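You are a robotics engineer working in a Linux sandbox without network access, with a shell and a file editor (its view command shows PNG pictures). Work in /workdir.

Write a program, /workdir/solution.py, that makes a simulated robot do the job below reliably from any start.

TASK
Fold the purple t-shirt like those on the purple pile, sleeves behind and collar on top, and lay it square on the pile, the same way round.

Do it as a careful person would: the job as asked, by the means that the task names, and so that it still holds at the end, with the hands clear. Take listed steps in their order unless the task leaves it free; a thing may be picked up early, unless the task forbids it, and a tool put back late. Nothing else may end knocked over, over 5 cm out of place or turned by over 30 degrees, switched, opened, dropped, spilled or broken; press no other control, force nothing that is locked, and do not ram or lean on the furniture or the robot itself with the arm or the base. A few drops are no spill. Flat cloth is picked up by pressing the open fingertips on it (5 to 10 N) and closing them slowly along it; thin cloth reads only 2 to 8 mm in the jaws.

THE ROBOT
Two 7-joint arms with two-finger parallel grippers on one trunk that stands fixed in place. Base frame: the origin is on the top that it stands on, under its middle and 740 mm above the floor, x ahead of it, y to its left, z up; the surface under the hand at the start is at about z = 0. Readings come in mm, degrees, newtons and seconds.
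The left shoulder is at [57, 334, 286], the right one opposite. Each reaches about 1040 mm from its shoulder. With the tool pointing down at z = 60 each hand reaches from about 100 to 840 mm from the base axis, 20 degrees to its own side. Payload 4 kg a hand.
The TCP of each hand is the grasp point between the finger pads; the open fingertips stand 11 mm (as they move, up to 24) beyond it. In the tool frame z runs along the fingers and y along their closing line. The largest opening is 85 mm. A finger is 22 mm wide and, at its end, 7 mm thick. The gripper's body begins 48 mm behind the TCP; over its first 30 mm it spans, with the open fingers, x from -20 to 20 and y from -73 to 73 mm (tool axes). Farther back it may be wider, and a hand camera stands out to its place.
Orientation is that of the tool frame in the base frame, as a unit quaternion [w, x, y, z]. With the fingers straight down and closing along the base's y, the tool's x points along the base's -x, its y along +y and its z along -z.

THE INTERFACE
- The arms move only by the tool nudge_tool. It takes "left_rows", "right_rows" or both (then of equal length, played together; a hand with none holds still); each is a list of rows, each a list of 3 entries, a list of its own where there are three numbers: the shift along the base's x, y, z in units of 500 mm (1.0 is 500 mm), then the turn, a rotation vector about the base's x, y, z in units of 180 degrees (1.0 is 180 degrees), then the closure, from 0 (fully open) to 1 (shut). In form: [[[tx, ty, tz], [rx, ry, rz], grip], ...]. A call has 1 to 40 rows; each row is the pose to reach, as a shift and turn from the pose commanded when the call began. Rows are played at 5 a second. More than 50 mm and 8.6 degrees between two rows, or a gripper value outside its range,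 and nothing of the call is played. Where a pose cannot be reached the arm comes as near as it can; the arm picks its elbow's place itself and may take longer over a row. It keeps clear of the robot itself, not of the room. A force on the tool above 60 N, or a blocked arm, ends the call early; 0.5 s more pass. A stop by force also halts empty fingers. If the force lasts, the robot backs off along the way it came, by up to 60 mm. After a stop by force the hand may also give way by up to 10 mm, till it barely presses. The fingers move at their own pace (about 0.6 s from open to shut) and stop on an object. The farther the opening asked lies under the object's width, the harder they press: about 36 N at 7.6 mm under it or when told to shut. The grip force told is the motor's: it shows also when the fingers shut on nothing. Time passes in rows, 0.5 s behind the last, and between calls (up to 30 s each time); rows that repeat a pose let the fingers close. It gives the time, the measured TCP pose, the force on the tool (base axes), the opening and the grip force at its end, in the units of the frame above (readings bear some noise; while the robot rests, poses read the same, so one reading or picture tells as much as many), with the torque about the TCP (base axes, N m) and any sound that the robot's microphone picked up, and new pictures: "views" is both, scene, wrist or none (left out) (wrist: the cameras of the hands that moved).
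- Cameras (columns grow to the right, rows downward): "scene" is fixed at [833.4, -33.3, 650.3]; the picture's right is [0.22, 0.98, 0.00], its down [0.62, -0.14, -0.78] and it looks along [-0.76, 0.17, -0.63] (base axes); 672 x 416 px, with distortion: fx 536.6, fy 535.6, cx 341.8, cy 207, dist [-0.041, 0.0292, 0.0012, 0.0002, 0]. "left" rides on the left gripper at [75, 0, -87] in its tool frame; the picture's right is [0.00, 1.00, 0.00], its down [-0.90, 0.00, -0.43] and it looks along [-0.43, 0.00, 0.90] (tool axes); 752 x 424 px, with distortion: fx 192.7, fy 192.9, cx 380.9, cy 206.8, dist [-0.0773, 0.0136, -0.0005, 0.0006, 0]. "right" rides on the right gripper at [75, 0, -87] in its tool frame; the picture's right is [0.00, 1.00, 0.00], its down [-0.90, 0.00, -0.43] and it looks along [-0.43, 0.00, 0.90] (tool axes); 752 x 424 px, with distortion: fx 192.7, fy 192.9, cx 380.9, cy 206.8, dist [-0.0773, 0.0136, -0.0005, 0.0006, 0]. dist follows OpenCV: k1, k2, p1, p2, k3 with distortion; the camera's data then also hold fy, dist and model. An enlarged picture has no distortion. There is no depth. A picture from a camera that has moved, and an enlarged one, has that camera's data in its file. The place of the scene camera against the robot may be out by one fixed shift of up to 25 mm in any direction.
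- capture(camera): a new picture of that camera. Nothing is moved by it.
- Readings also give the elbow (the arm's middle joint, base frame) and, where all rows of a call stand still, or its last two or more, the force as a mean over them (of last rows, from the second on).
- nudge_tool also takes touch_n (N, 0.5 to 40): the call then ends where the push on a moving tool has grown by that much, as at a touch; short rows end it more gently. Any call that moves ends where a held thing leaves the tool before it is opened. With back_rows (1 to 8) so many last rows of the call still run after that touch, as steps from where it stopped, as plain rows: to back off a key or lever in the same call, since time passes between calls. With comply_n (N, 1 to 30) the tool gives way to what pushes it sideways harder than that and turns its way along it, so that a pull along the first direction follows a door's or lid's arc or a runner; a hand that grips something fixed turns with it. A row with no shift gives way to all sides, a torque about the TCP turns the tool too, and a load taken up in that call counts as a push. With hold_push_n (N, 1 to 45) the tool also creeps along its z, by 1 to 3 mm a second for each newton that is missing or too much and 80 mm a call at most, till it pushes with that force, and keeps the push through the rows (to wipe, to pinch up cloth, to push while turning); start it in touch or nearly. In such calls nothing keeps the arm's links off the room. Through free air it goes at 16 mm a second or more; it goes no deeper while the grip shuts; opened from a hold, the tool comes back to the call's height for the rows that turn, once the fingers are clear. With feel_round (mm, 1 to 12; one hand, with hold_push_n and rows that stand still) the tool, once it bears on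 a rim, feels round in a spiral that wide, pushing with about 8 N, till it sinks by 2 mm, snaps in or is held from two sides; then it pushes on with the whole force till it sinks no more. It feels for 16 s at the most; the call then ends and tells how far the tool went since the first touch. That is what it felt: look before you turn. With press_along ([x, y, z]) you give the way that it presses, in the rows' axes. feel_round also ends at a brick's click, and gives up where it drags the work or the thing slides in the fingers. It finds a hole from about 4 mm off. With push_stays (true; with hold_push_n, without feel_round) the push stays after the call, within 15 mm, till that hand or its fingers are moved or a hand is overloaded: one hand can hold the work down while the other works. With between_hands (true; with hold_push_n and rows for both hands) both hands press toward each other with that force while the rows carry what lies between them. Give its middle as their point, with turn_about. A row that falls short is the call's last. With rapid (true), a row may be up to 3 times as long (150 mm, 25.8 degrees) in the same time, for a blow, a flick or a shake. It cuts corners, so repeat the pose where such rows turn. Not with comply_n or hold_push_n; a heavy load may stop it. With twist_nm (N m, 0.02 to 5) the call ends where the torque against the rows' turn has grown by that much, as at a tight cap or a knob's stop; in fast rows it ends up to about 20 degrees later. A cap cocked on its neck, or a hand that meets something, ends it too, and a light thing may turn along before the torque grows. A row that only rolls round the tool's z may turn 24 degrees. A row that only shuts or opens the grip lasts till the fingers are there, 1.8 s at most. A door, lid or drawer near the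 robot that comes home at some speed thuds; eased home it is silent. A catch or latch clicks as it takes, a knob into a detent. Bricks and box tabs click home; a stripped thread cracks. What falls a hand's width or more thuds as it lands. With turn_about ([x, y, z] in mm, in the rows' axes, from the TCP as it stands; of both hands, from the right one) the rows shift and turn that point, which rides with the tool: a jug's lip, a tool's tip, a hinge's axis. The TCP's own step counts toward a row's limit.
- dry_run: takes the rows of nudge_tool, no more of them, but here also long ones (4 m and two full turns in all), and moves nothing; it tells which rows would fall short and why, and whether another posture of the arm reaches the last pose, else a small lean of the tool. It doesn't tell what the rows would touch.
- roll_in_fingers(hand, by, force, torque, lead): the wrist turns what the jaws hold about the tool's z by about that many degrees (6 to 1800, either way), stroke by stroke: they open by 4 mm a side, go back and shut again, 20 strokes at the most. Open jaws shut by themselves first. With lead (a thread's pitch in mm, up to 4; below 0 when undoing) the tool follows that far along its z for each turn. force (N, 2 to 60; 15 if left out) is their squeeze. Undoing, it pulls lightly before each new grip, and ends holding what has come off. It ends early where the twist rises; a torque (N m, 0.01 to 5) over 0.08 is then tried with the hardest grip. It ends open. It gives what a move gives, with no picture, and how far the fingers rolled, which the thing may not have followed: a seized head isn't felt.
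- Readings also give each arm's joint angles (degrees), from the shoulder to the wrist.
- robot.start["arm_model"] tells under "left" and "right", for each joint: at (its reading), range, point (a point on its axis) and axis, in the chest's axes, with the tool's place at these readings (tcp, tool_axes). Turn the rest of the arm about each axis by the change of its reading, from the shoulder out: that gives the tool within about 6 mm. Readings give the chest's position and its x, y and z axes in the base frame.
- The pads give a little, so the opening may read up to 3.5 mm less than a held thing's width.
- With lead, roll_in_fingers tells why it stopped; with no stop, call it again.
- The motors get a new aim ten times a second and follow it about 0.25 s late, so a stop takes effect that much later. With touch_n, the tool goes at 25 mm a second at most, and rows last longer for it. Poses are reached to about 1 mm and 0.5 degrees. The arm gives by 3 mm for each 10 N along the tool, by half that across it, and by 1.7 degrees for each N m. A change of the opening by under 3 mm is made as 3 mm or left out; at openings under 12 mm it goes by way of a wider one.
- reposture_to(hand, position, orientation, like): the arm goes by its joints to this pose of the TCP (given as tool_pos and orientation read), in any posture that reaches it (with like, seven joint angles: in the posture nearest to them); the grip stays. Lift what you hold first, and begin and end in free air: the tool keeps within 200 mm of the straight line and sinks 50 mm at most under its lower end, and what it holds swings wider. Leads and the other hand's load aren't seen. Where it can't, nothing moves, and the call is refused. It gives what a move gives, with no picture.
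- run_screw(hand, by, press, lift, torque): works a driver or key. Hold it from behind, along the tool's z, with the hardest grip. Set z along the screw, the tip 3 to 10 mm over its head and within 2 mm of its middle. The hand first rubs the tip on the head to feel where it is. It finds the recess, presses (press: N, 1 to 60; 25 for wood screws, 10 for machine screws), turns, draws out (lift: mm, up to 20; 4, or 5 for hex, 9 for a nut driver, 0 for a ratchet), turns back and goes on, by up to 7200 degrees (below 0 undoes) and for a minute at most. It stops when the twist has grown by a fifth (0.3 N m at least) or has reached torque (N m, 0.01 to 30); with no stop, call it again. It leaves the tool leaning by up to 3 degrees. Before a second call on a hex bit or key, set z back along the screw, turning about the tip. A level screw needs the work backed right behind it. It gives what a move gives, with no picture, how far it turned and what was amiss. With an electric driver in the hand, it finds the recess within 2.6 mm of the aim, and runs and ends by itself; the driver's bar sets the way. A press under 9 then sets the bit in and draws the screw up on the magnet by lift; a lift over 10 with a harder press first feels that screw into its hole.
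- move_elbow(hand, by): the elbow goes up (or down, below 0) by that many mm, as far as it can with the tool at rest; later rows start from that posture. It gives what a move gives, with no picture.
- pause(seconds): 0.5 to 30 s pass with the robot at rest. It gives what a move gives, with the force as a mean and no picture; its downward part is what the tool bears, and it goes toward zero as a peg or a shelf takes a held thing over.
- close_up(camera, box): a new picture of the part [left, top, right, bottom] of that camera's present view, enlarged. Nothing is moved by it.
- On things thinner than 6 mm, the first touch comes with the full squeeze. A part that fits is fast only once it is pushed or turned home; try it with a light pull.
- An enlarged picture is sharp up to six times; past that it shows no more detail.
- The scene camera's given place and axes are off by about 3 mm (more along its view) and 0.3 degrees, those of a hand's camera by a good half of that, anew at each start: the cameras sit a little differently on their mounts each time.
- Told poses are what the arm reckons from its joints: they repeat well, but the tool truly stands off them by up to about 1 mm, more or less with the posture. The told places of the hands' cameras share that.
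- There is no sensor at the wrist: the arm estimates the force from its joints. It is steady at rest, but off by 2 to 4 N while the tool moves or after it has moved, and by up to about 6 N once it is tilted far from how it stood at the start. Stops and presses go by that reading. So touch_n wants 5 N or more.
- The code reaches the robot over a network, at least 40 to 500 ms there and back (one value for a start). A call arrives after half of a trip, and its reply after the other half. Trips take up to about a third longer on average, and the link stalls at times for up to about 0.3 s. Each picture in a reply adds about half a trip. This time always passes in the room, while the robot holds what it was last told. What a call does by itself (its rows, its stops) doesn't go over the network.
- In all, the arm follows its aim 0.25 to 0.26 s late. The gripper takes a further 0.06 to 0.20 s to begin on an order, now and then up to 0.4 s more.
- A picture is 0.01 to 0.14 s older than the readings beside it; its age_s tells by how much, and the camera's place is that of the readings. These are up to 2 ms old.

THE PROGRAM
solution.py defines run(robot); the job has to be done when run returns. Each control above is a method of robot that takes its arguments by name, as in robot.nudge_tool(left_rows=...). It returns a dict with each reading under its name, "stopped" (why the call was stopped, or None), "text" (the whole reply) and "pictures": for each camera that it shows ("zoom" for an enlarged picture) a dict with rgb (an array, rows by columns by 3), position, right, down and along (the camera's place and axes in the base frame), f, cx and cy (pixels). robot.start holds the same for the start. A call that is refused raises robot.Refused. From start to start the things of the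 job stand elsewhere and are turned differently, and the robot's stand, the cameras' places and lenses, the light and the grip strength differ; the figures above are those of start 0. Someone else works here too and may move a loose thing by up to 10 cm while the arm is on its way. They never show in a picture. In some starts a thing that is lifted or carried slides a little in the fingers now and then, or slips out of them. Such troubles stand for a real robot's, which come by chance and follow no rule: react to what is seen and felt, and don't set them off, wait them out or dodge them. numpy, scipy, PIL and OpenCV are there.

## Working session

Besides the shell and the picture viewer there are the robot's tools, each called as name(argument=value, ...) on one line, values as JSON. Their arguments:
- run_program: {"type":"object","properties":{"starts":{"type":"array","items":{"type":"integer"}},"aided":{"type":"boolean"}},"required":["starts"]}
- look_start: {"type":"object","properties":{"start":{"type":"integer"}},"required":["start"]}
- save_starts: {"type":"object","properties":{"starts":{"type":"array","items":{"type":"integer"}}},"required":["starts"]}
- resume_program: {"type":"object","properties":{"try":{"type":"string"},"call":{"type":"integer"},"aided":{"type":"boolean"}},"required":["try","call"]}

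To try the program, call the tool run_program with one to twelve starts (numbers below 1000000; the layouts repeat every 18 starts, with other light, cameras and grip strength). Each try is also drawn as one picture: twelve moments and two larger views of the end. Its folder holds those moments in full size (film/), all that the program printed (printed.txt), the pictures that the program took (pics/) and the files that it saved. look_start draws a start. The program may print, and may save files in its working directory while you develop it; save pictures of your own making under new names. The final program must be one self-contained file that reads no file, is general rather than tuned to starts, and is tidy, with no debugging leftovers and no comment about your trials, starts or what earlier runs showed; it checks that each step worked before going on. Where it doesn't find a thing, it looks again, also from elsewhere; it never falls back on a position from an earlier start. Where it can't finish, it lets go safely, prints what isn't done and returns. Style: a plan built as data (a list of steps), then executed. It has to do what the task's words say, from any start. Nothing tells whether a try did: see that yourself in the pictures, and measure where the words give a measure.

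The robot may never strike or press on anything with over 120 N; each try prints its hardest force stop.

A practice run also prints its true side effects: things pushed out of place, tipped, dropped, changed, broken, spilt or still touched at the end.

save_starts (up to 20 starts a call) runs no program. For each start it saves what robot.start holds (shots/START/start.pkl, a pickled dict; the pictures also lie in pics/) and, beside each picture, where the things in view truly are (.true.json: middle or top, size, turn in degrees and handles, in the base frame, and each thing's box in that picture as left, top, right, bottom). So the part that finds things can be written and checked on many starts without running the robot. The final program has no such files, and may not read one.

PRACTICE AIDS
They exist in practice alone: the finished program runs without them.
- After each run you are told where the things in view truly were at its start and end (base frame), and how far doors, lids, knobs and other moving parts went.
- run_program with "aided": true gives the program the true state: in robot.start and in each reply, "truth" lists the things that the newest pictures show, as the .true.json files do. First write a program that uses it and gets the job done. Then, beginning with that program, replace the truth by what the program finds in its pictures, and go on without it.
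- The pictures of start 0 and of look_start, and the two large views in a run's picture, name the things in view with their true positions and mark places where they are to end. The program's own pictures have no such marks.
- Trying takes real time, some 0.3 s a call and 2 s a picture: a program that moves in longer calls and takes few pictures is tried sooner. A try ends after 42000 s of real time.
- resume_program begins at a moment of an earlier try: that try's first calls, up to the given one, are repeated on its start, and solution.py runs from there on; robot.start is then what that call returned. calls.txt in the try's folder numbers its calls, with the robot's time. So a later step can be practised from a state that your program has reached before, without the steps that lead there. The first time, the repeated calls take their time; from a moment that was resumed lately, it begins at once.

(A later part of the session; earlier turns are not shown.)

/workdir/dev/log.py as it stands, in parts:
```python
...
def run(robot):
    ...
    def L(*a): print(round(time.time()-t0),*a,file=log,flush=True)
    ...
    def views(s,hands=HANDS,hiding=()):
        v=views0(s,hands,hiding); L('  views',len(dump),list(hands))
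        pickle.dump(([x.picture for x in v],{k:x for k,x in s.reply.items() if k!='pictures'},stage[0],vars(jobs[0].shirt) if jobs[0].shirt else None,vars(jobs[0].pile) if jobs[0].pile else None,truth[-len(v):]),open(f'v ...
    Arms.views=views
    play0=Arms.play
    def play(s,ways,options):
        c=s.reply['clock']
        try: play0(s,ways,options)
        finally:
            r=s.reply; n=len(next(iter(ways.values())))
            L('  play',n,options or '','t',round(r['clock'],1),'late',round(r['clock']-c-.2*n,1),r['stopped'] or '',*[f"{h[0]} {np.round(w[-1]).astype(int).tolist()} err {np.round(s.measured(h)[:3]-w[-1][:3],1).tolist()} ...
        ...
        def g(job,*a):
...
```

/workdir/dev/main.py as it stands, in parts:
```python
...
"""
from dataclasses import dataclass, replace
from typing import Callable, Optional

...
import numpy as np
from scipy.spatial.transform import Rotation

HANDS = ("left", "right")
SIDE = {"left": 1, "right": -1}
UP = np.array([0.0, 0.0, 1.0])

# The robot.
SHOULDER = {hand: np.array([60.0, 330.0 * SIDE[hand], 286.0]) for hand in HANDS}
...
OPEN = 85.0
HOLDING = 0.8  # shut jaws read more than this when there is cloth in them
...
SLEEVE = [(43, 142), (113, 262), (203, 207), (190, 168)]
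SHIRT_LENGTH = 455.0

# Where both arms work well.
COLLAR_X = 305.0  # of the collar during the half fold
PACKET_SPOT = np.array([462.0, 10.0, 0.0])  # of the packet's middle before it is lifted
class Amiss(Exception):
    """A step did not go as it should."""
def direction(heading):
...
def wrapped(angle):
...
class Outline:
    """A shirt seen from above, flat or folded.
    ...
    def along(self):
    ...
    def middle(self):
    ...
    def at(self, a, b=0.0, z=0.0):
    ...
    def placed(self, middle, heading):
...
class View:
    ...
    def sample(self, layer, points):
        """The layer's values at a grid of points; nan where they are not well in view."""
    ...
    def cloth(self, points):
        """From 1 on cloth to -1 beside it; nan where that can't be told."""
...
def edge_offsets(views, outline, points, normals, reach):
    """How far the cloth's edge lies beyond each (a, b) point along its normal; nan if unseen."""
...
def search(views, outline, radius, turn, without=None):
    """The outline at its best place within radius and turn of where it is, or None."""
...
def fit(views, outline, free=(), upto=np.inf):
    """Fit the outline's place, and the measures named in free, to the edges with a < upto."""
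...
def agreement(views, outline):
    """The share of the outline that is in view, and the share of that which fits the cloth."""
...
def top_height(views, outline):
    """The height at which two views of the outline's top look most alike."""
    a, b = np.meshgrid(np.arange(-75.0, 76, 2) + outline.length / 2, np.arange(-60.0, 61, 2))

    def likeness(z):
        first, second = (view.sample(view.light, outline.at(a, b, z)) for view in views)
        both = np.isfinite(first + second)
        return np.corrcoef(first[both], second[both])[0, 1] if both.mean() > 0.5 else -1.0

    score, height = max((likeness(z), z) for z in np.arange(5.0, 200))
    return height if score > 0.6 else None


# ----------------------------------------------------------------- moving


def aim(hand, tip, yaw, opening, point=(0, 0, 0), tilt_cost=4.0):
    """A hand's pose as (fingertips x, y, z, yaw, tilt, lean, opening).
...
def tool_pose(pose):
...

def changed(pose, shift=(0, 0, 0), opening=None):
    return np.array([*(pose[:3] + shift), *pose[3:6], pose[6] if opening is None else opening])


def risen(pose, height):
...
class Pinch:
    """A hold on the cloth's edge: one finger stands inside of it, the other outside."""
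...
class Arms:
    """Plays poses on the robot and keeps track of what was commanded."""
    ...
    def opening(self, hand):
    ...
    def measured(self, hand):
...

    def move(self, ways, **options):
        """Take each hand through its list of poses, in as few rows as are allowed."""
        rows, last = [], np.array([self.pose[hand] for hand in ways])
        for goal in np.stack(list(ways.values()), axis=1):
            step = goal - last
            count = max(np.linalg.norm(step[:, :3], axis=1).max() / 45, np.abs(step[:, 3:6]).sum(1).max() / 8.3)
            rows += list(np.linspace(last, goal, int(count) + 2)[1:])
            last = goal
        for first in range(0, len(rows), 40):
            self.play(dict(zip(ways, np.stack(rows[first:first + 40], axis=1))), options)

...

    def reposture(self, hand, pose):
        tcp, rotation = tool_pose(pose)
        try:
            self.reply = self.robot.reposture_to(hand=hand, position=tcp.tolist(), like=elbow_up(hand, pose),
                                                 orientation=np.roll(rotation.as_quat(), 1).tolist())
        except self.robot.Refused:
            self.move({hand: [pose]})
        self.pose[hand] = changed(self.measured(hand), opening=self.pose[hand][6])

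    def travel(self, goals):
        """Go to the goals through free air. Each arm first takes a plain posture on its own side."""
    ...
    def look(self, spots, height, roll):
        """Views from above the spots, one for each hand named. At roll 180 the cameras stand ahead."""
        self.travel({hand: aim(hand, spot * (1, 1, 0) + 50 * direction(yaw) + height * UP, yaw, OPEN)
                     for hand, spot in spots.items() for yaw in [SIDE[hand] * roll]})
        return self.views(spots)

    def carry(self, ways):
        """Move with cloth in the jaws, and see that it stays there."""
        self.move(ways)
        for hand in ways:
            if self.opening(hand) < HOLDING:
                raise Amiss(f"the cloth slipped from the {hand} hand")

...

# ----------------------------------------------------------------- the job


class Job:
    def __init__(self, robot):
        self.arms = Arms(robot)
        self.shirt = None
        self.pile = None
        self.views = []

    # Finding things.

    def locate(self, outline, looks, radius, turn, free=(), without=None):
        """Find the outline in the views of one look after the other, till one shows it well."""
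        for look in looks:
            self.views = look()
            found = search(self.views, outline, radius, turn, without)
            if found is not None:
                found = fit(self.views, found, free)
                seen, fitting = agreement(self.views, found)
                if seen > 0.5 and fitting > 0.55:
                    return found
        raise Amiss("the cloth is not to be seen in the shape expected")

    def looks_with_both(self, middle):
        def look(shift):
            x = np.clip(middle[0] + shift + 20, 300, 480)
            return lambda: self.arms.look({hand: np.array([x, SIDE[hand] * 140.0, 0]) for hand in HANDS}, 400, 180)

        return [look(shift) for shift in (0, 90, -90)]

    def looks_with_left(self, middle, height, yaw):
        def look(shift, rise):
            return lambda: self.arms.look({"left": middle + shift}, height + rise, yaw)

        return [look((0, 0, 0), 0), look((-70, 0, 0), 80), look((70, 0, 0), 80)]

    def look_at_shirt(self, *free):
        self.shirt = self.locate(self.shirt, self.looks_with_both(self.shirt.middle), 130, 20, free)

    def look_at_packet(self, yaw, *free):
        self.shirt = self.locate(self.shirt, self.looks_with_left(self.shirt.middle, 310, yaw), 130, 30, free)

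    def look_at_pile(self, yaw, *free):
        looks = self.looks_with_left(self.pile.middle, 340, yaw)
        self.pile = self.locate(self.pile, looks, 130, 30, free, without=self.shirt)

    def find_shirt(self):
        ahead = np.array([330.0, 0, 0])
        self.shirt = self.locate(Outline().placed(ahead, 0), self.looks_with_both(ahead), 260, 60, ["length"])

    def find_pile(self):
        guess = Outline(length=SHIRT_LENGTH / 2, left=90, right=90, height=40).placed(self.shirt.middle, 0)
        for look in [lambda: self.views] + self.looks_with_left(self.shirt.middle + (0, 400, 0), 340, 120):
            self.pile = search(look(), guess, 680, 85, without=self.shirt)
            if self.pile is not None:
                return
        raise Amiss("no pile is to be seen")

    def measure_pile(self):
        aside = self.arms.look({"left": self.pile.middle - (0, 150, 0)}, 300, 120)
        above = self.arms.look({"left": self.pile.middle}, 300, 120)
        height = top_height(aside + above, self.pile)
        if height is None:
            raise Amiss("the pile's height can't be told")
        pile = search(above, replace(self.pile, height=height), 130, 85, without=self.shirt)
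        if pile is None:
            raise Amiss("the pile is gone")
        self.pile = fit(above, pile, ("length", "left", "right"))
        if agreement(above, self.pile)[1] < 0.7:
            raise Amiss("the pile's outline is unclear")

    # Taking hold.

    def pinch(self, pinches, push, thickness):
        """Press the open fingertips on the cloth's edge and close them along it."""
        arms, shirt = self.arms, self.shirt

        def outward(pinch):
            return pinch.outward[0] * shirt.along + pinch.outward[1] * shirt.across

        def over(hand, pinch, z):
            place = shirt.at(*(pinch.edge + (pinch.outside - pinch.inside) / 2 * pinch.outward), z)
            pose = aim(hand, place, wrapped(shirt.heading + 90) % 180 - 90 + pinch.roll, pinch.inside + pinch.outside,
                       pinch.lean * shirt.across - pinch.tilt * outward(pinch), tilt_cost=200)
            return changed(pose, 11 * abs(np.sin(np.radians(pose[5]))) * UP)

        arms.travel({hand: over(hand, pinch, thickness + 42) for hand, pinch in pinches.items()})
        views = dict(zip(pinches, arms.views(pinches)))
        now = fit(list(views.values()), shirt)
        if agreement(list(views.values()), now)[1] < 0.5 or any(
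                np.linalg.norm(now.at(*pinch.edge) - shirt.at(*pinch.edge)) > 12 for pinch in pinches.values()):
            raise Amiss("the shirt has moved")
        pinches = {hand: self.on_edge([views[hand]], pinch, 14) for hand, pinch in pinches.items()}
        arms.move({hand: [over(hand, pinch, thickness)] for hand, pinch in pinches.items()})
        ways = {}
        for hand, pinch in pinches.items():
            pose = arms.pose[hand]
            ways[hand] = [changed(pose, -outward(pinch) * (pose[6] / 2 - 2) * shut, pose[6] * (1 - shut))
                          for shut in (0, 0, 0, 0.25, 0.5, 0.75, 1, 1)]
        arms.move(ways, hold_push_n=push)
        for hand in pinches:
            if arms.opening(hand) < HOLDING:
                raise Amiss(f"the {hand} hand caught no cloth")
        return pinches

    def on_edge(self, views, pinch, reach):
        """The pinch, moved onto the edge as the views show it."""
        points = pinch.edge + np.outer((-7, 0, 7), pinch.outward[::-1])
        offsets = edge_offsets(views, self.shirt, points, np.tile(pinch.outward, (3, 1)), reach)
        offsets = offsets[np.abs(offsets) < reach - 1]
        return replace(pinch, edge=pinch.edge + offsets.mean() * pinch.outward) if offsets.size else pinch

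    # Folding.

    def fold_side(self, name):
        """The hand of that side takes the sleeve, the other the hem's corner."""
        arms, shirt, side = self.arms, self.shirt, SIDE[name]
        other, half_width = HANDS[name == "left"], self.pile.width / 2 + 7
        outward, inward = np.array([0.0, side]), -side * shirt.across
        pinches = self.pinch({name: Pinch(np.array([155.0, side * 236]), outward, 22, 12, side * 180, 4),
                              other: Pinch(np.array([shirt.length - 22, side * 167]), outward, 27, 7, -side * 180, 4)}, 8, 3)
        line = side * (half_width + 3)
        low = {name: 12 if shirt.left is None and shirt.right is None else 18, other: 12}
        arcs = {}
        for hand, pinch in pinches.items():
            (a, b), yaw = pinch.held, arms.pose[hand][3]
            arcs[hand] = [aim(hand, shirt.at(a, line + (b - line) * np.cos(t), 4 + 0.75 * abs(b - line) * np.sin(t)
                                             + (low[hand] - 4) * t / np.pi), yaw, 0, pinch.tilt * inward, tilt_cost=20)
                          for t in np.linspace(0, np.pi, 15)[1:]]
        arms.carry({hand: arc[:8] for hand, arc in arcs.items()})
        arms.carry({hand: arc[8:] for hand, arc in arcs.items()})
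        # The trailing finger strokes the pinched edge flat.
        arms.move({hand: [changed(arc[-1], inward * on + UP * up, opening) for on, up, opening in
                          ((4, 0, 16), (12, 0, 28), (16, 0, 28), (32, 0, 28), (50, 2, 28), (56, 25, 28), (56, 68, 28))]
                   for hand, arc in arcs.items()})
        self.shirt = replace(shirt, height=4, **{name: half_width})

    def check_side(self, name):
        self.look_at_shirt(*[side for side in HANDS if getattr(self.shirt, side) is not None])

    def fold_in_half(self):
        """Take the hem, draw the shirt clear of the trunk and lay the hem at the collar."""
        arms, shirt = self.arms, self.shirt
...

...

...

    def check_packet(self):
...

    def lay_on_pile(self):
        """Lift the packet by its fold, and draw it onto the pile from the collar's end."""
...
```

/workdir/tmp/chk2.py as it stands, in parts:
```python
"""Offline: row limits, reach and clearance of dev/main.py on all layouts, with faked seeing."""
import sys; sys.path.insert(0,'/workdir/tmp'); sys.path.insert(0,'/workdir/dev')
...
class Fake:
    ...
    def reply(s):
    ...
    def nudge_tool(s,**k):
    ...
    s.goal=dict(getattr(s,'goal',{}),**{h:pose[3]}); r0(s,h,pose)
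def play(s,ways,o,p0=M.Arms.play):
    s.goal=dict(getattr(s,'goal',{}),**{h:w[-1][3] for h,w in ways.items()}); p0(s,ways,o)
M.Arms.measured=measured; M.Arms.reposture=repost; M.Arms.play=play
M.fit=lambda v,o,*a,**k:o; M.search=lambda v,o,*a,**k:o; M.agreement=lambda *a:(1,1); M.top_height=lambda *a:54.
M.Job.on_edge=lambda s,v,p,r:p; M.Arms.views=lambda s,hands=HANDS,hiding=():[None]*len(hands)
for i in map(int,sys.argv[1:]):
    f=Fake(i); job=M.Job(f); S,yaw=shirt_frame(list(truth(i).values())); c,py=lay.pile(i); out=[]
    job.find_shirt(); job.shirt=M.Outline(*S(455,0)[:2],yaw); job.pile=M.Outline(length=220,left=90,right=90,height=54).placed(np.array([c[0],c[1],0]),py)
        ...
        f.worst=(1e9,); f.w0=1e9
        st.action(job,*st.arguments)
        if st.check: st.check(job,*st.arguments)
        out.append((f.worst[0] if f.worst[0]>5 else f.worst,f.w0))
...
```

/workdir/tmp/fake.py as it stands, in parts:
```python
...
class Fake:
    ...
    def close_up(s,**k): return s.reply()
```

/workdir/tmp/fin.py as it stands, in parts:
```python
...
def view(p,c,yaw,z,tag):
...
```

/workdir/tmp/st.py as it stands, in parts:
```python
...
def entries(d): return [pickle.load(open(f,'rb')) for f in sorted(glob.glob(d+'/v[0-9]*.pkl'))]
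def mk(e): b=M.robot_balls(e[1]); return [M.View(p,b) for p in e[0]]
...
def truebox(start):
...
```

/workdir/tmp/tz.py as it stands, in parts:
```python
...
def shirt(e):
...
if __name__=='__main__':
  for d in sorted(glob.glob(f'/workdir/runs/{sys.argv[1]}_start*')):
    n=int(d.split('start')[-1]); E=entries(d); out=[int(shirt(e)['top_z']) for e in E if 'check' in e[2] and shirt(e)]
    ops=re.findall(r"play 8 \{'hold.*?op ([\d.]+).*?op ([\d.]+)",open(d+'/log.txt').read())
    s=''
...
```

View /workdir/tmp/m.png

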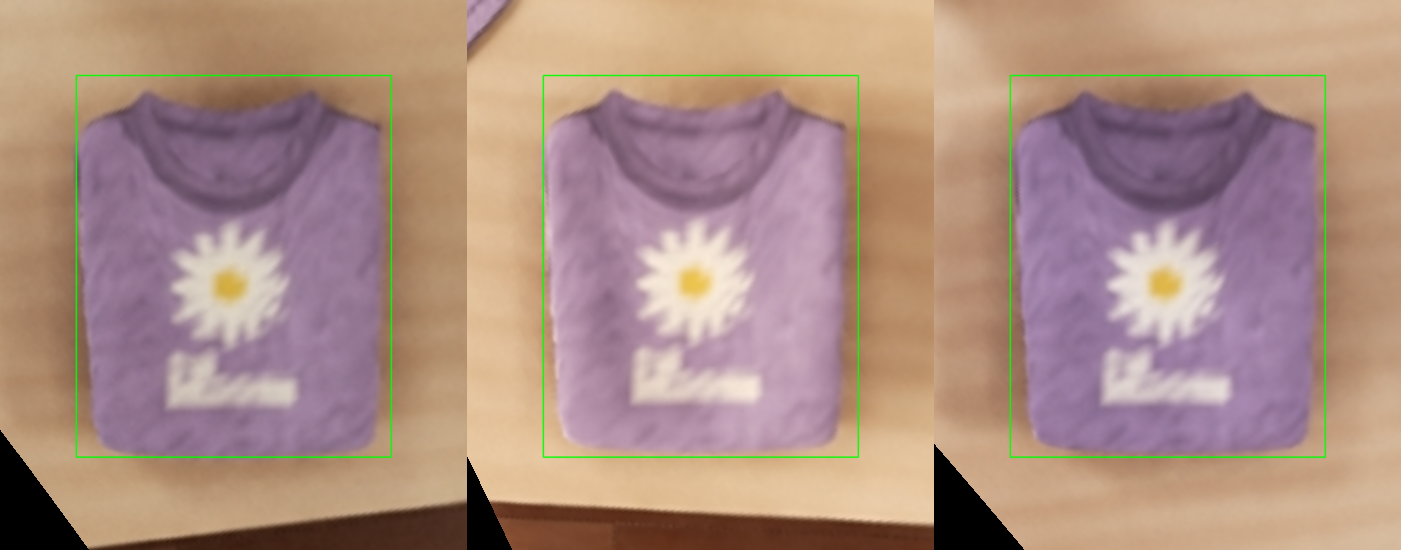

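```bash
cd /workdir && cat > tmp/cal.py <<'E'
import sys; sys.path.insert(0,'/workdir/tmp')
from tz import *
for d in sorted(glob.glob(f'/workdir/runs/{sys.argv[1]}_start*')):
    n=int(d.split('start')[-1]); E=entries(d); L=[e for e in E if 'laid' in e[2]]
    if not L or not shirt(L[0]): continue
    t=shirt(L[0]); o=truebox(n); f=lambda p:np.array([(np.array([p[0],p[1],0])-o.at(0))@o.along,(np.array([p[0],p[1],0])-o.at(0))@o.across])
    txt=open(d+'/log.txt').read(); txt=txt[txt.index('lay_on_pile'):]
    m=re.search(r"play 1 .*? l \[(\d+), (\d+), (\d+), \S+ (\S+), (\S+), 20\].*? r \[(\d+), (\d+), (\d+), \S+ (\S+), (\S+), 20\]",txt); g=list(map(int,m.groups()))
    hand=f(((g[0]+g[5])/2,(g[1]+g[6])/2)); P=M.Outline(**L[0][4]); K=M.Outline(**[e for e in E if 'lay_on' in e[2]][0][3])
    C=sorted(f(p).tolist() for p in t['corners']); fold=np.mean(C[2:],0); col=np.mean(C[:2],0)
    print(n,'pile err',(f(P.middle)-(114.5,0)).round(1),round(P.heading-o.heading,1),'h',P.height,'L',round(K.length),round(K.width),'hand',hand.round(),'fold-hand',(fold-hand).round(),'neck-hand+L',(f(t['neck'])-hand+(K.length,0)).round(),'collar corners b',round(col[1]-hand[1]),'lean',g[3:5],g[8:10])
E
python tmp/cal.py 009
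python - <<'E'
import sys; sys.path.insert(0,'/workdir/tmp')
from tz import *
for n in (18,20,27,31,32,33,34):
    E=entries(f'/workdir/runs/009_start{n}'); P=M.Outline(**E[-1][4]); v0=mk(E[2])[0]; v1=mk(E[-1])[0]
    def pic(v,z,m):
        a,b=np.meshgrid(np.arange(20.-m,P.length-15+m,2),np.arange(-60.-m,61+m,2)+P.centre_line,indexing='ij'); x=v.sample(v.light,P.at(a,b,z)); return np.where(np.isfinite(x),x,np.nanmean(x)).astype('f4')
    out=[]
    for dz in (20,30):
        r=cv2.matchTemplate(pic(v1,P.height+dz,50),pic(v0,P.height,0),cv2.TM_CCOEFF_NORMED); _,s,_,p=cv2.minMaxLoc(r); out.append((round(s,2),p[1]*2-50,p[0]*2-50))
    r=cv2.matchTemplate(pic(v1,P.height+25,50),pic(v0,P.height,0)[::-1,::-1].copy(),cv2.TM_CCOEFF_NORMED)
    print(n,out,'reversed',round(r.max(),2))
E
```

```text
18 pile err [ 1.8 -0.3] 0.3 h 56.0 L 228 182 hand [219.   1.] fold-hand [25. -2.] neck-hand+L [ 48. -10.] collar corners b -6 lean [-35, 0] [-33, -26]
20 pile err [ 0.8 -2.3] 0.3 h 56.0 L 222 179 hand [214.  -2.] fold-hand [27. -7.] neck-hand+L [46. -6.] collar corners b -9 lean [-34, -3] [-9, -45]
27 pile err [-1. -3.] 1.2 h 57.0 L 221 186 hand [209.  -1.] fold-hand [30. -1.] neck-hand+L [45.  4.] collar corners b -8 lean [-35, 0] [12, -40]
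31 pile err [ 2.6 -1.1] 1.5 h 56.0 L 217 178 hand [209.   1.] fold-hand [ 27. -10.] neck-hand+L [37. -1.] collar corners b -1 lean [-35, 0] [-3, -41]
32 pile err [-2.2 -2.9] 0.9 h 57.0 L 225 182 hand [213.  -2.] fold-hand [24.  2.] neck-hand+L [39. -6.] collar corners b -15 lean [-35, 0] [-9, -45]
33 pile err [ 2.7 -1.4] 1.0 h 59.0 L 226 183 hand [219.   0.] fold-hand [29. -3.] neck-hand+L [52. -9.] collar corners b -10 lean [-34, -1] [-24, -43]
34 pile err [-4.8 -0.7] 0.6 h 57.0 L 223 175 hand [208.   0.] fold-hand [32.  2.] neck-hand+L [ 50. -22.] collar corners b -23 lean [-35, 0] [-9, -45]
18 [(0.94, 22, -2), (0.93, 20, -2)] reversed 0.26
20 [(0.85, 18, 2), (0.84, 18, 2)] reversed 0.33
27 [(0.9, 16, 4), (0.9, 14, 6)] reversed 0.46
31 [(0.88, 10, 12), (0.87, 10, 12)] reversed 0.63
32 [(0.94, 8, 2), (0.94, 8, 4)] reversed 0.17
33 [(0.92, 22, 2), (0.91, 20, 4)] reversed 0.32
34 [(0.78, 20, -10), (0.77, 18, -8)] reversed 0.28
```

```bash
cd /workdir && python - <<'E'
s=open('dev/main.py').read()

# ---- Arms.move / play / carry
old=s[s.index("    def move(self, ways, **options):"):s.index("    def reposture")]
new='''    def progress(self, ways):
        """The place in the ways that the hands are nearest to."""
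        return sum(np.abs(np.array(way) - self.pose[hand])[:, :6].sum(1) for hand, way in ways.items()).argmin()

    def play(self, ways, **options):
        """Take each hand through its list of poses, as far as one call goes. Return what is left."""
        poses = [np.array([self.pose[hand] for hand in ways])]
        for goal in np.stack(list(ways.values()), axis=1):
            step = goal - poses[-1]
            count = max(np.linalg.norm(step[:, :3], axis=1).max() / 45, np.abs(step[:, 3:6]).sum(1).max() / 8.3)
            poses += list(np.linspace(poses[-1], goal, int(count) + 2)[1:])
        ways = dict(zip(ways, np.stack(poses[1:], axis=1)))
        rows = {hand + "_rows": [row(self.pose[hand], pose) for pose in way[:40]] for hand, way in ways.items()}
        self.reply = self.robot.nudge_tool(**rows, **options)
        stopped, done, missed = self.reply["stopped"], min(len(poses) - 1, 40), 0.0
        for hand, way in ways.items():
            now, goal = self.measured(hand), way[done - 1]
            error = np.linalg.norm(now[:3] - goal[:3])
            self.pose[hand] = changed(now, opening=goal[6]) if stopped or options or error > 2.5 else goal
            missed = max(missed, error)
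        if stopped:
            if "left the tool" not in stopped:
                raise Amiss(f"a move was stopped ({stopped})")
            done = self.progress(ways)
        elif missed > 25:
            raise Amiss("a hand fell short of its aim")
        return {hand: way[done:] for hand, way in ways.items() if done < len(way)}

    def move(self, ways, **options):
        """Go all the way, also if cloth parts from the fingers."""
        while ways:
            ways = self.play(ways, **options)

    def carry(self, ways):
        """Move with cloth in the jaws, and stop if it leaves them."""
        hands = list(ways)
        while ways:
            ways = self.play(ways)
            if self.reply["stopped"] or min(self.opening(hand) for hand in hands) < HOLDING:
                raise Amiss("the cloth slipped from a hand")

'''
s=s.replace(old,new)
old=s[s.index('    def carry(self, ways):\n        """Move with cloth in the jaws, and see'):s.index("# ----------------------------------------------------------------- the job")]
new='''    def slide(self, place, yaw, shift, turn):
        """Press the open left hand on the place, and shift and turn the cloth under it."""
        self.travel({"left": aim("left", place, yaw, OPEN)})
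        self.move({"left": [self.pose["left"]] * 5}, hold_push_n=8)
        for _ in range(2):
            self.move({"left": [self.pose["left"] + np.array([*shift[:2], 0, turn, 0, 0, 0]) / 2] * 2}, hold_push_n=8)
        self.move({"left": [changed(self.pose["left"], 80 * UP)]})

    def let_go(self):
        """Open the jaws where they are, and rise clear of the cloth."""
        self.pose = {hand: changed(self.measured(hand), opening=max(self.opening(hand), 36)) for hand in HANDS}
        with suppress(Amiss, self.robot.Refused):
            self.move({hand: [pose] * 3 + [risen(pose, min(pose[2] + 70, 160))] for hand, pose in self.pose.items()})


'''
s=s.replace(old,new)
s=s.replace('''def changed(pose, shift''','''def row(start, pose):
    """A row of nudge_tool that leads from one pose to the other."""
    (origin, rotation), (tcp, turned) = tool_pose(start), tool_pose(pose)
    return [((tcp - origin) / 500).tolist(), ((turned * rotation.inv()).as_rotvec() / np.pi).tolist(),
            float(np.clip(1 - pose[6] / OPEN, 0, 1))]


def changed(pose, shift''')
s=s.replace("from dataclasses import dataclass, replace\n","from contextlib import suppress\nfrom dataclasses import dataclass, replace\n")
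s=s.replace('''At roll 180 the cameras stand ahead."""''','''The hands roll like mirror images."""''')
s=s.replace('''# ----------------------------------------------------------------- moving
''','''def likeness(view, outline, other_view, other):
    """How well the top of the one outline, shifted by up to 50 mm, matches that of the other."""
    def top(view, outline, margin):
        a, b = np.meshgrid(np.arange(-90.0 - margin, 91 + margin, 2), np.arange(-60.0 - margin, 61 + margin, 2))
        light = view.sample(view.light, outline.at(a + outline.length / 2, b + outline.centre_line, outline.height))
        return np.nan_to_num(light, nan=np.median(view.light))

    return cv2.matchTemplate(top(view, outline, 50), top(other_view, other, 0), cv2.TM_CCOEFF_NORMED).max()


# ----------------------------------------------------------------- moving
''')
s=s.replace('''    def likeness(z):
        first, second''','''    def score(z):
        first, second''').replace('''    score, height = max((likeness(z), z) for z in np.arange(5.0, 200))
    return height if score > 0.6 else None''','''    height = max(np.arange(5.0, 200), key=score)
    return height if score(height) > 0.6 else None''')

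s=s[:s.index("class Job:")]+'''class Job:
    """The steps of the job and their checks. A check looks afresh and tells whether its step is done."""

    def __init__(self, robot):
        self.arms = Arms(robot)
        self.shirt = None
        self.pile = None
        self.pile_view = None
        self.views = []

    # Finding things.

    def locate(self, shapes, looks, radius, turn, free=()):
        """Take one look after the other till one of the shapes shows well. Return the best of them."""
        for look in looks:
            self.views = look()
            best, found = 0.55, None
            for shape in shapes:
                shape = search(self.views, shape, radius, turn, without=self.pile)
                if shape is not None:
                    shape = fit(self.views, shape, [name for name in free if getattr(shape, name) is not None])
                    seen, fitting = agreement(self.views, shape)
                    if seen > 0.5 and fitting > best:
                        best, found = fitting, shape
            if found is not None:
                return found
        raise Amiss("the shirt is not to be seen in the shape expected")

    def looks_with_both(self, middle):
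        def look(shift):
            x = np.clip(middle[0] + shift + 20, 300, 480)
            return lambda: self.arms.look({hand: np.array([x, SIDE[hand] * 140.0, 0]) for hand in HANDS}, 400, 180)

        return [look(shift) for shift in (0, 90, -90)]

    def looks_with_left(self, middle, height, roll):
        def look(shift, rise):
            return lambda: self.arms.look({"left": middle + (shift, 0, 0)}, height + rise, roll)

        return [look(0, 0), look(-70, 80), look(70, 80)]

    def find_shirt(self):
        ahead = np.array([330.0, 0, 0])
        self.shirt = self.locate([Outline().placed(ahead, 0)], self.looks_with_both(ahead), 260, 60, ["length"])

    def find_pile(self):
        guess = Outline(length=SHIRT_LENGTH / 2, left=90, right=90, height=40).placed(self.shirt.middle, 0)
        for look in [lambda: self.views] + self.looks_with_left(self.shirt.middle + (0, 400, 0), 340, 120):
            self.pile = search(look(), guess, 680, 85, without=self.shirt)
            if self.pile is not None:
                return
        raise Amiss("no pile is to be seen")

    def view_pile(self, roll):
        """The outline and height that the pile shows now, from beside it and from above."""
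        beside = self.arms.look({"left": self.pile.middle - (0, 150, 0)}, 300, roll)
        self.views = self.arms.look({"left": self.pile.middle}, 300, roll)
        height = top_height(beside + self.views, self.pile)
        if height is not None:
            pile = search(self.views, replace(self.pile, height=height), 130, 85)
            if pile is not None:
                return fit(self.views, pile, MEASURES)
        raise Amiss("the pile can't be made out")

    def measure_pile(self):
        self.pile, self.pile_view = self.view_pile(120), self.views[0]
        if agreement(self.views, self.pile)[1] < 0.7:
            raise Amiss("the pile's outline is unclear")

    # Taking hold.

    def pinch(self, pinches, push, thickness):
        """Press the open fingertips on the cloth's edge and close them along it."""
        arms, shirt = self.arms, self.shirt

        def outward(pinch):
            return pinch.outward[0] * shirt.along + pinch.outward[1] * shirt.across

        def over(hand, pinch, z):
            place = shirt.at(*(pinch.edge + (pinch.outside - pinch.inside) / 2 * pinch.outward), z)
            pose = aim(hand, place, wrapped(shirt.heading + 90) % 180 - 90 + pinch.roll, pinch.inside + pinch.outside,
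                       pinch.lean * shirt.across - pinch.tilt * outward(pinch), tilt_cost=200)
            return changed(pose, 11 * abs(np.sin(np.radians(pose[5]))) * UP)

        arms.travel({hand: over(hand, pinch, thickness + 42) for hand, pinch in pinches.items()})
        views = arms.views(pinches)
        now = fit(views, shirt)
        if agreement(views, now)[1] < 0.5 or any(
                np.linalg.norm(now.at(*pinch.edge) - shirt.at(*pinch.edge)) > 15 for pinch in pinches.values()):
            raise Amiss("the shirt has moved")
        pinches = {hand: self.on_edge(view, pinch) for view, (hand, pinch) in zip(views, pinches.items())}
        arms.move({hand: [over(hand, pinch, thickness)] for hand, pinch in pinches.items()})
        arms.move({hand: [changed(pose, -outward(pinch) * (pose[6] / 2 - 2) * shut, pose[6] * (1 - shut))
                          for pose in [arms.pose[hand]] for shut in (0, 0, 0, 0.25, 0.5, 0.75, 1, 1)]
                   for hand, pinch in pinches.items()}, hold_push_n=push)
        for hand in pinches:
            if arms.opening(hand) < HOLDING:
                raise Amiss(f"the {hand} hand caught no cloth")
        return pinches

    def on_edge(self, view, pinch):
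        """The pinch, moved onto the edge as the view shows it."""
        points = pinch.edge + np.outer((-7, 0, 7), pinch.outward[::-1])
        offsets = edge_offsets([view], self.shirt, points, np.tile(pinch.outward, (3, 1)), 20)
        offsets = offsets[np.abs(offsets) < 19]
        return replace(pinch, edge=pinch.edge + offsets.mean() * pinch.outward) if offsets.size else pinch

    # The sides.

    def loose_parts(self, name):
        """Where the sleeve and the hem stand out on that side, as (a, b) for the hand that takes each."""
        shirt, side, other = self.shirt, SIDE[name], HANDS[name == "left"]
        if getattr(shirt, name) is None:
            return {name: (122, side * 256), other: (shirt.length - 22, side * 167)}
        parts = {}
        for hand, a in ((name, np.arange(70.0, 200, 8)), (other, np.arange(350.0, shirt.length - 20, 8))):
            points = np.column_stack([a, np.full_like(a, side * 170)])
            out = 170 + edge_offsets(self.views, shirt, points, np.tile((0.0, side), (len(a), 1)), 115)
            out = median_filter(np.nan_to_num(out), 3)
            if out.max() > self.pile.width / 2 + 20:
                parts[hand] = (a[out.argmax()], side * out.max())
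        return parts

    def fold_side(self, name):
        """The hand of that side takes the sleeve, the other the hem's corner."""
        arms, shirt, side = self.arms, self.shirt, SIDE[name]
        inward = -side * shirt.across
        pinches = self.pinch({hand: Pinch(np.array(edge, float), np.array([0.0, side]), 26, 9, SIDE[hand] * 180, 4)
                              for hand, edge in self.loose_parts(name).items()}, 8, 3)
        arcs = {}
        for hand, pinch in pinches.items():
            # The fold runs a little inward toward the hem, which so stays hidden in the packet.
            line = side * (self.pile.width / 2 + (17 if hand == name else 4))
            low = 19 if hand == name and getattr(shirt, HANDS[name == "left"]) is not None else 12
            (a, b), yaw = pinch.held, arms.pose[hand][3]
            radius = max(side * (b - line), 20)
            arcs[hand] = [aim(hand, shirt.at(a, b - side * radius * (1 - np.cos(t)),
                                             4 + 0.75 * radius * np.sin(t) + (low - 4) * t / np.pi),
                              yaw, 0, pinch.tilt * inward, tilt_cost=20) for t in np.linspace(0, np.pi, 15)[1:]]
        arms.move({hand: arc[:8] for hand, arc in arcs.items()})
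        arms.move({hand: arc[8:] for hand, arc in arcs.items()})
        # The trailing finger strokes the pinched edge flat.
        arms.move({hand: [changed(arc[-1], inward * on + UP * up, opening) for on, up, opening in
                          ((4, 0, 16), (10, 0, 22), (14, 0, 22), (26, 1, 22), (38, 8, 22), (42, 30, 22), (42, 68, 22))]
                   for hand, arc in arcs.items()})

    def side_is_folded(self, name):
        shapes = [replace(self.shirt, height=4, **{name: fold}) for fold in (self.pile.width / 2, None)]
        self.shirt = self.locate(shapes, self.looks_with_both(self.shirt.middle), 130, 20, HANDS)
        return not self.loose_parts(name)

    # The half fold.

    def fold_in_half(self):
        """Take the hem, draw the shirt clear of the trunk and lay the hem at the collar."""
        arms, shirt = self.arms, self.shirt
        spread = {hand: SIDE[hand] * 66 for hand in HANDS}
        pinches = self.pinch({hand: Pinch(np.array([shirt.length, shirt.centre_line + spread[hand]]),
                                          np.array([1.0, 0]), 28, 6, SIDE[hand] * 270, 6) for hand in HANDS}, 8, 4)

        def ways(points, opening=0.0):
            shirt = self.shirt
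            return {hand: [aim(hand, shirt.at(a, shirt.centre_line + spread[hand], z),
                               shirt.heading + pinch.roll, opening, swing * shirt.along)
                           for a, z, swing in points] for hand, pinch in pinches.items()}

        start = np.mean([pinch.held[0] for pinch in pinches.values()])
        end = max(2 * self.pile.length - shirt.length + 49, 34)
        radius = (start - 16 - end) / 2
        arc = [(end + radius * (1 + np.cos(t)), 12 + 0.8 * radius * np.sin(t) + 12 * t / np.pi, -4 + 26 * t / np.pi)
               for t in np.linspace(0.3, np.pi, 17)]
        draw = max((COLLAR_X - shirt.x) / shirt.along[0], 70)
        arms.carry(ways([(start + 4, 15, -6), (start + 15, 26, -6)]))
        arms.move(ways([(start + draw - 30, 30, 0), (start + draw - 24, 30, 0)]))
        self.shirt = shirt.placed(shirt.middle + draw * shirt.along, shirt.heading)
        arms.move(ways(arc[:9]))
        self.shirt = fit(arms.views(), self.shirt, upto=130)
        arms.move(ways(arc[9:]))
        arms.move(ways([(end, 27, 22)], 16))
        arms.move(ways([(end - 4, 29, 22), (end - 20, 29, 16), (end - 38, 29, 10), (end - 40, 72, 10)], 28))

    def is_folded_in_half(self):
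        strip, packet = self.shirt, replace(self.shirt, length=self.pile.length, height=10)
        self.arms.travel({"left": aim("left", np.array([420.0, 190, 240]), 180, OPEN),
                          "right": aim("right", np.array([430.0, -340, 220]), -90, OPEN)})
        self.shirt = self.locate([packet, strip], self.looks_with_left(packet.middle, 310, 180), 130, 30, MEASURES)
        if self.shirt.length > 1.5 * self.pile.length:
            return False
        if max(abs(self.shirt.length - self.pile.length), abs(self.shirt.width - self.pile.width)) > 30:
            raise Amiss("the packet is not of the pile's size")
        return True

    # Onto the pile.

    def turn_round(self):
        """Turn the packet on the table till its fold faces the robot."""
        packet = self.shirt
        turn = 1.03 * ((270 - packet.heading) % 360 - 90)
        self.arms.slide(packet.middle + 6 * UP, 215 - turn, PACKET_SPOT - packet.middle, turn)
        self.shirt = packet.placed(PACKET_SPOT, 180)

    def is_turned_round(self):
        self.shirt = self.locate([self.shirt], self.looks_with_left(self.shirt.middle, 310, 180), 130, 85)
        return abs(wrapped(self.shirt.heading - 180)) < 15 and np.linalg.norm(self.shirt.middle - PACKET_SPOT) < 50

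    def lay_on_pile(self):
        """Lift the packet by its fold, and draw it onto the pile from the collar's end."""
        arms, packet = self.arms, self.shirt
        spread = {hand: SIDE[hand] * (packet.width / 2 - 15) for hand in HANDS}
        pinches = self.pinch({hand: Pinch(np.array([packet.length, packet.centre_line - spread[hand]]),
                                          np.array([1.0, 0]), 37, 5, roll, 10, -lean)
                              for hand, roll, lean in (("left", 270, 0), ("right", -90, 14))}, 9, 8)
        hanging = packet.length - 32

        def ways(points, opening=0.0):
            """Poses from the place between the hands, their heading and the fingers' swing along it."""
            return {hand: [aim(hand, place + spread[hand] * direction(heading + 90), heading + pinch.roll, opening,
                               swing * direction(heading) - pinch.lean * direction(heading + 90))
                           for place, heading, swing in points] for hand, pinch in pinches.items()}

        def on_pile(points):
            pile = self.pile
            return [(pile.at(a, pile.centre_line + 5, pile.height + z), pile.heading, swing) for a, z, swing in points]

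        heading, held = wrapped(packet.heading + 180), np.mean([pinch.held[0] for pinch in pinches.values()])
        path = [(packet.at(held - hanging / 2 * (1 - np.cos(t)), packet.centre_line, 10 + (hanging + 60) * np.sin(t)),
                 heading, 10 * np.cos(t)) for t in np.linspace(0, np.pi / 2, 12)]
        end = (self.pile.length + packet.length) / 2 - 29
        first = end - packet.length - 5
        start, (goal, goal_heading, _) = path[-1][0], on_pile([(first, hanging + 33, 0)])[0]
        for t in np.linspace(0, 1, 19)[1:]:
            s = t * t * (3 - 2 * t)
            place = start + (goal - start) * (s, s, min(1, 3 * t)) + (60 * np.sin(np.pi * s), 0, 0)
            path.append((place, heading + (goal_heading - heading) * s, -15 * s))
        try:
            arms.carry(ways(path[1:12]))
            arms.carry(ways(path[12:]))
        except Amiss:
            arms.move(ways(path[arms.progress(ways(path))::-1]))
            raise
        self.follow_pile([np.append(goal + b * self.pile.across - z * UP, 50)
                          for b in (-70, 0, 70) for z in np.linspace(20, hanging - 20, 5)])
        lay = [(first + a, hanging + z, -15) for a, z in ((0, 13), (0, -7), (25, -10), (50, -14), (78, -26))]
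        lay += [(first + 78 + (end - first - 78) * (t + 0.15 * np.sin(np.pi * t)), 24 + (hanging - 50) * (1 - t),
                 -15 - 20 * t) for t in np.linspace(0, 1, 9)[1:]]
        self.shirt = replace(self.pile, height=self.pile.height + 20)
        arms.move(ways(on_pile(lay)))
        arms.move(ways(on_pile([(end, 26, -35)]), 20))
        arms.move(ways(on_pile([(end + 4, 28, -35), (end + 20, 30, -35), (end + 40, 38, -35), (end + 45, 80, -35)]), 36))

    def follow_pile(self, hiding):
        """See past the hanging packet whether the pile is still where it was."""
        views = self.arms.views(hiding=hiding)
        pile = search(views, self.pile, 130, 30)
        if pile is not None:
            pile = fit(views, pile)
            if agreement(views, pile)[1] > 0.75 and np.linalg.norm(pile.middle - self.pile.middle) > 15:
                self.pile = pile

    def is_on_pile(self):
        self.arms.travel({"right": aim("right", np.array([430.0, -340, 220]), -90, OPEN)})
        if self.shirt.height < self.pile.height:
            self.is_turned_round()
            return False
        self.shirt = self.view_pile(240)
        if self.shirt.height < self.pile.height + 8:
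            raise Amiss("the pile has not grown")
        if likeness(self.views[0], self.shirt, self.pile_view, self.pile) < 0.6:
            raise Amiss("the shirt does not look like those on the pile")
        return True

    def overhang(self):
        """How far the shirt's middle lies from the pile's. Seen from above, they show one outline."""
        return 2 * (self.shirt.middle - self.pile.middle)

    def square_up(self):
        if np.linalg.norm(self.overhang()) > 15:
            self.arms.slide(self.shirt.middle + (self.shirt.height - 10) * UP, self.pile.heading + 240,
                            -self.overhang(), 0)
            self.shirt = self.view_pile(240)

    def is_square(self):
        return np.linalg.norm(self.overhang()) < 20


@dataclass(frozen=True)
class Step:
    name: str
    action: Callable
    check: Optional[Callable] = None
    arguments: tuple = ()


PLAN = [
    Step("find the shirt", Job.find_shirt),
    Step("find the pile", Job.find_pile),
    Step("measure the pile", Job.measure_pile),
    Step("fold the left side in", Job.fold_side, Job.side_is_folded, ("left",)),
    Step("fold the right side in", Job.fold_side, Job.side_is_folded, ("right",)),
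    Step("fold the hem to the collar", Job.fold_in_half, Job.is_folded_in_half),
    Step("turn the packet round", Job.turn_round, Job.is_turned_round),
    Step("lay it on the pile", Job.lay_on_pile, Job.is_on_pile),
    Step("square it with the pile", Job.square_up, Job.is_square),
]


def carry_out(job, step):
    """Do the step, and do it again from what its check has seen if it is not done."""
    for _ in range(TRIES):
        try:
            step.action(job, *step.arguments)
            if step.check is None:
                return
        except Amiss as trouble:
            print(f"{step.name}: {trouble}")
            job.arms.let_go()
        if step.check is not None and step.check(job, *step.arguments):
            return
    raise Amiss(f"{TRIES} tries did not do it")


def run(robot):
    job = Job(robot)
    for number, step in enumerate(PLAN):
        try:
            carry_out(job, step)
        except (Amiss, robot.Refused) as trouble:
            job.arms.let_go()
            print(f"{step.name}: {trouble}. Not done:", "; ".join(step.name for step in PLAN[number:]))
            return
    print("The shirt lies folded on the pile.")
'''
s=s.replace("SHIRT_LENGTH = 455.0\n","SHIRT_LENGTH = 455.0\nMEASURES = (\"length\", \"left\", \"right\")\n")
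s=s.replace("UP = np.array([0.0, 0.0, 1.0])\n","UP = np.array([0.0, 0.0, 1.0])\nTRIES = 3\n")
s=s.replace("from scipy.spatial","from scipy.ndimage import median_filter\nfrom scipy.spatial")
open('dev/main.py','w').write(s)

l=open('dev/log.py').read()
l=l.replace("def play(s,ways,options):","def play(s,ways,**options):").replace("try: play0(s,ways,options)","try: return play0(s,ways,**options)")
open('dev/log.py','w').write(l)
c=open('tmp/chk2.py').read()
c=c.replace("def play(s,ways,o,p0=M.Arms.play):","def play(s,ways,p0=M.Arms.play,**o):").replace("p0(s,ways,o)","return p0(s,ways,**o)")
c=c.replace("M.Job.on_edge=lambda s,v,p,r:p;","M.Job.on_edge=lambda s,v,p:p; M.likeness=lambda *a:1; M.edge_offsets=lambda v,o,p,n,r:-80.+0*p[:,0];")
c=c.replace("M.top_height=lambda *a:54.","hs=[]; M.top_height=lambda *a:hs.pop(0)")
c=c.replace("f=Fake(i);","hs[:]=[54.,76.,76.]; f=Fake(i);")
c=c.replace("        st.action(job,*st.arguments)\n","        if 'square' in st.name: job.shirt=job.shirt.placed(job.shirt.middle+(10,0,0),job.shirt.heading)\n        st.action(job,*st.arguments)\n")
open('tmp/chk2.py','w').write(c)
E
(python tmp/chk2.py 0 1 2 3 4 5 6 7 8 > tmp/o1 2>&1 &) ; python tmp/chk2.py 9 10 11 12 13 14 15 16 17 > tmp/o2 2>&1; sleep 8; cat tmp/o1 tmp/o2
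```

```text
0 98 180 [(184, 184), (91, 51), (127, 94), (42, 42), (204, 204), (42, 42), (197, 197)]
1 98 180 [(184, 184), (90, 40), (112, 112), (41, 41), (166, 166), (42, 42), (193, 193)]
2 98 180 [(184, 184), (124, 115), (86, 36), (42, 42), (208, 208), (42, 42), (260, 260)]
3 98 181 [(184, 184), (96, 96), (77, 61), (41, 41), (185, 185), (42, 42), (217, 217)]
4 98 183 [(153, 153), (91, 50), (129, 97), (41, 41), (182, 182), (40, 17), (141, 141)]
5 98 182 [(156, 156), (87, 59), (95, 64), (42, 42), (178, 178), (23, -11), (166, 166)]
6 98 185 [(134, 134), (108, 93), (97, 67), (41, 41), (184, 184), (29, 29), (144, 144)]
7 98 180 [(184, 184), (117, 117), (81, 29), (41, 41), (208, 206), (42, 42), (223, 223)]
8 98 180 [(184, 184), (49, 49), (129, 97), (42, 42), (208, 208), (42, 42), (200, 200)]
9 98 181 [(184, 184), (110, 107), (61, 27), (42, 42), (193, 193), (42, 42), (259, 259)]
10 98 180 [(184, 184), (59, 59), (87, 81), (41, 41), (202, 202), (42, 42), (260, 260)]
11 98 179 [(184, 184), (104, 90), (84, 35), (30, 30), (208, 208), (42, 42), (228, 228)]
12 98 184 [(122, 122), (79, 52), (114, 83), (41, 41), (168, 168), (33, 33), (120, 120)]
13 98 183 [(172, 172), (61, 33), (106, 104), (42, 42), (172, 172), (42, 42), (168, 168)]
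14 98 188 [(116, 116), (118, 95), (34, 16), (41, 41), (121, 121), (33, 33), (118, 118)]
15 98 180 [(184, 184), (84, 84), (87, 59), (41, 41), (208, 208), (42, 42), (260, 260)]
16 98 179 [(184, 184), (74, 67), (119, 89), (41, 41), (208, 208), (42, 42), (236, 236)]
17 98 183 [(175, 175), (81, 27), (95, 95), (30, 30), (145, 145), (42, 42), (170, 170)]
```

```bash
cd /workdir && python - <<'E'
l=open('dev/log.py').read()
l=l.replace("        pickle.dump(([x.picture","""        if stage[0] in ('is_on_pile','square_up') and jobs[0].pile:
            p=v[0].picture; P=jobs[0].pile; d=np.array([P.at(a,b,70) for a in (-35,255) for b in (-125,125)])-p['position']
            u=np.stack([d@p['right'],d@p['down']],1)/(d@p['along'])[:,None]*p['f']+(p['cx'],p['cy'])
            try: pickle.dump(robot.close_up(camera='left',box=[int(x) for x in (*np.maximum(u.min(0),0),*np.minimum(u.max(0),(751,423)))])['pictures']['zoom'],open(f'z{len(dump):02d}.pkl','wb'))
            except Exception as e: L('zoom',e)
        pickle.dump(([x.picture""")
open('dev/log.py','w').write(l)
E
sed 's/self.overhang()) > 15/self.overhang()) > 7/' dev/main.py | cat - dev/log.py > solution.py; python -c "import solution"
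```

```text
(no output)
```

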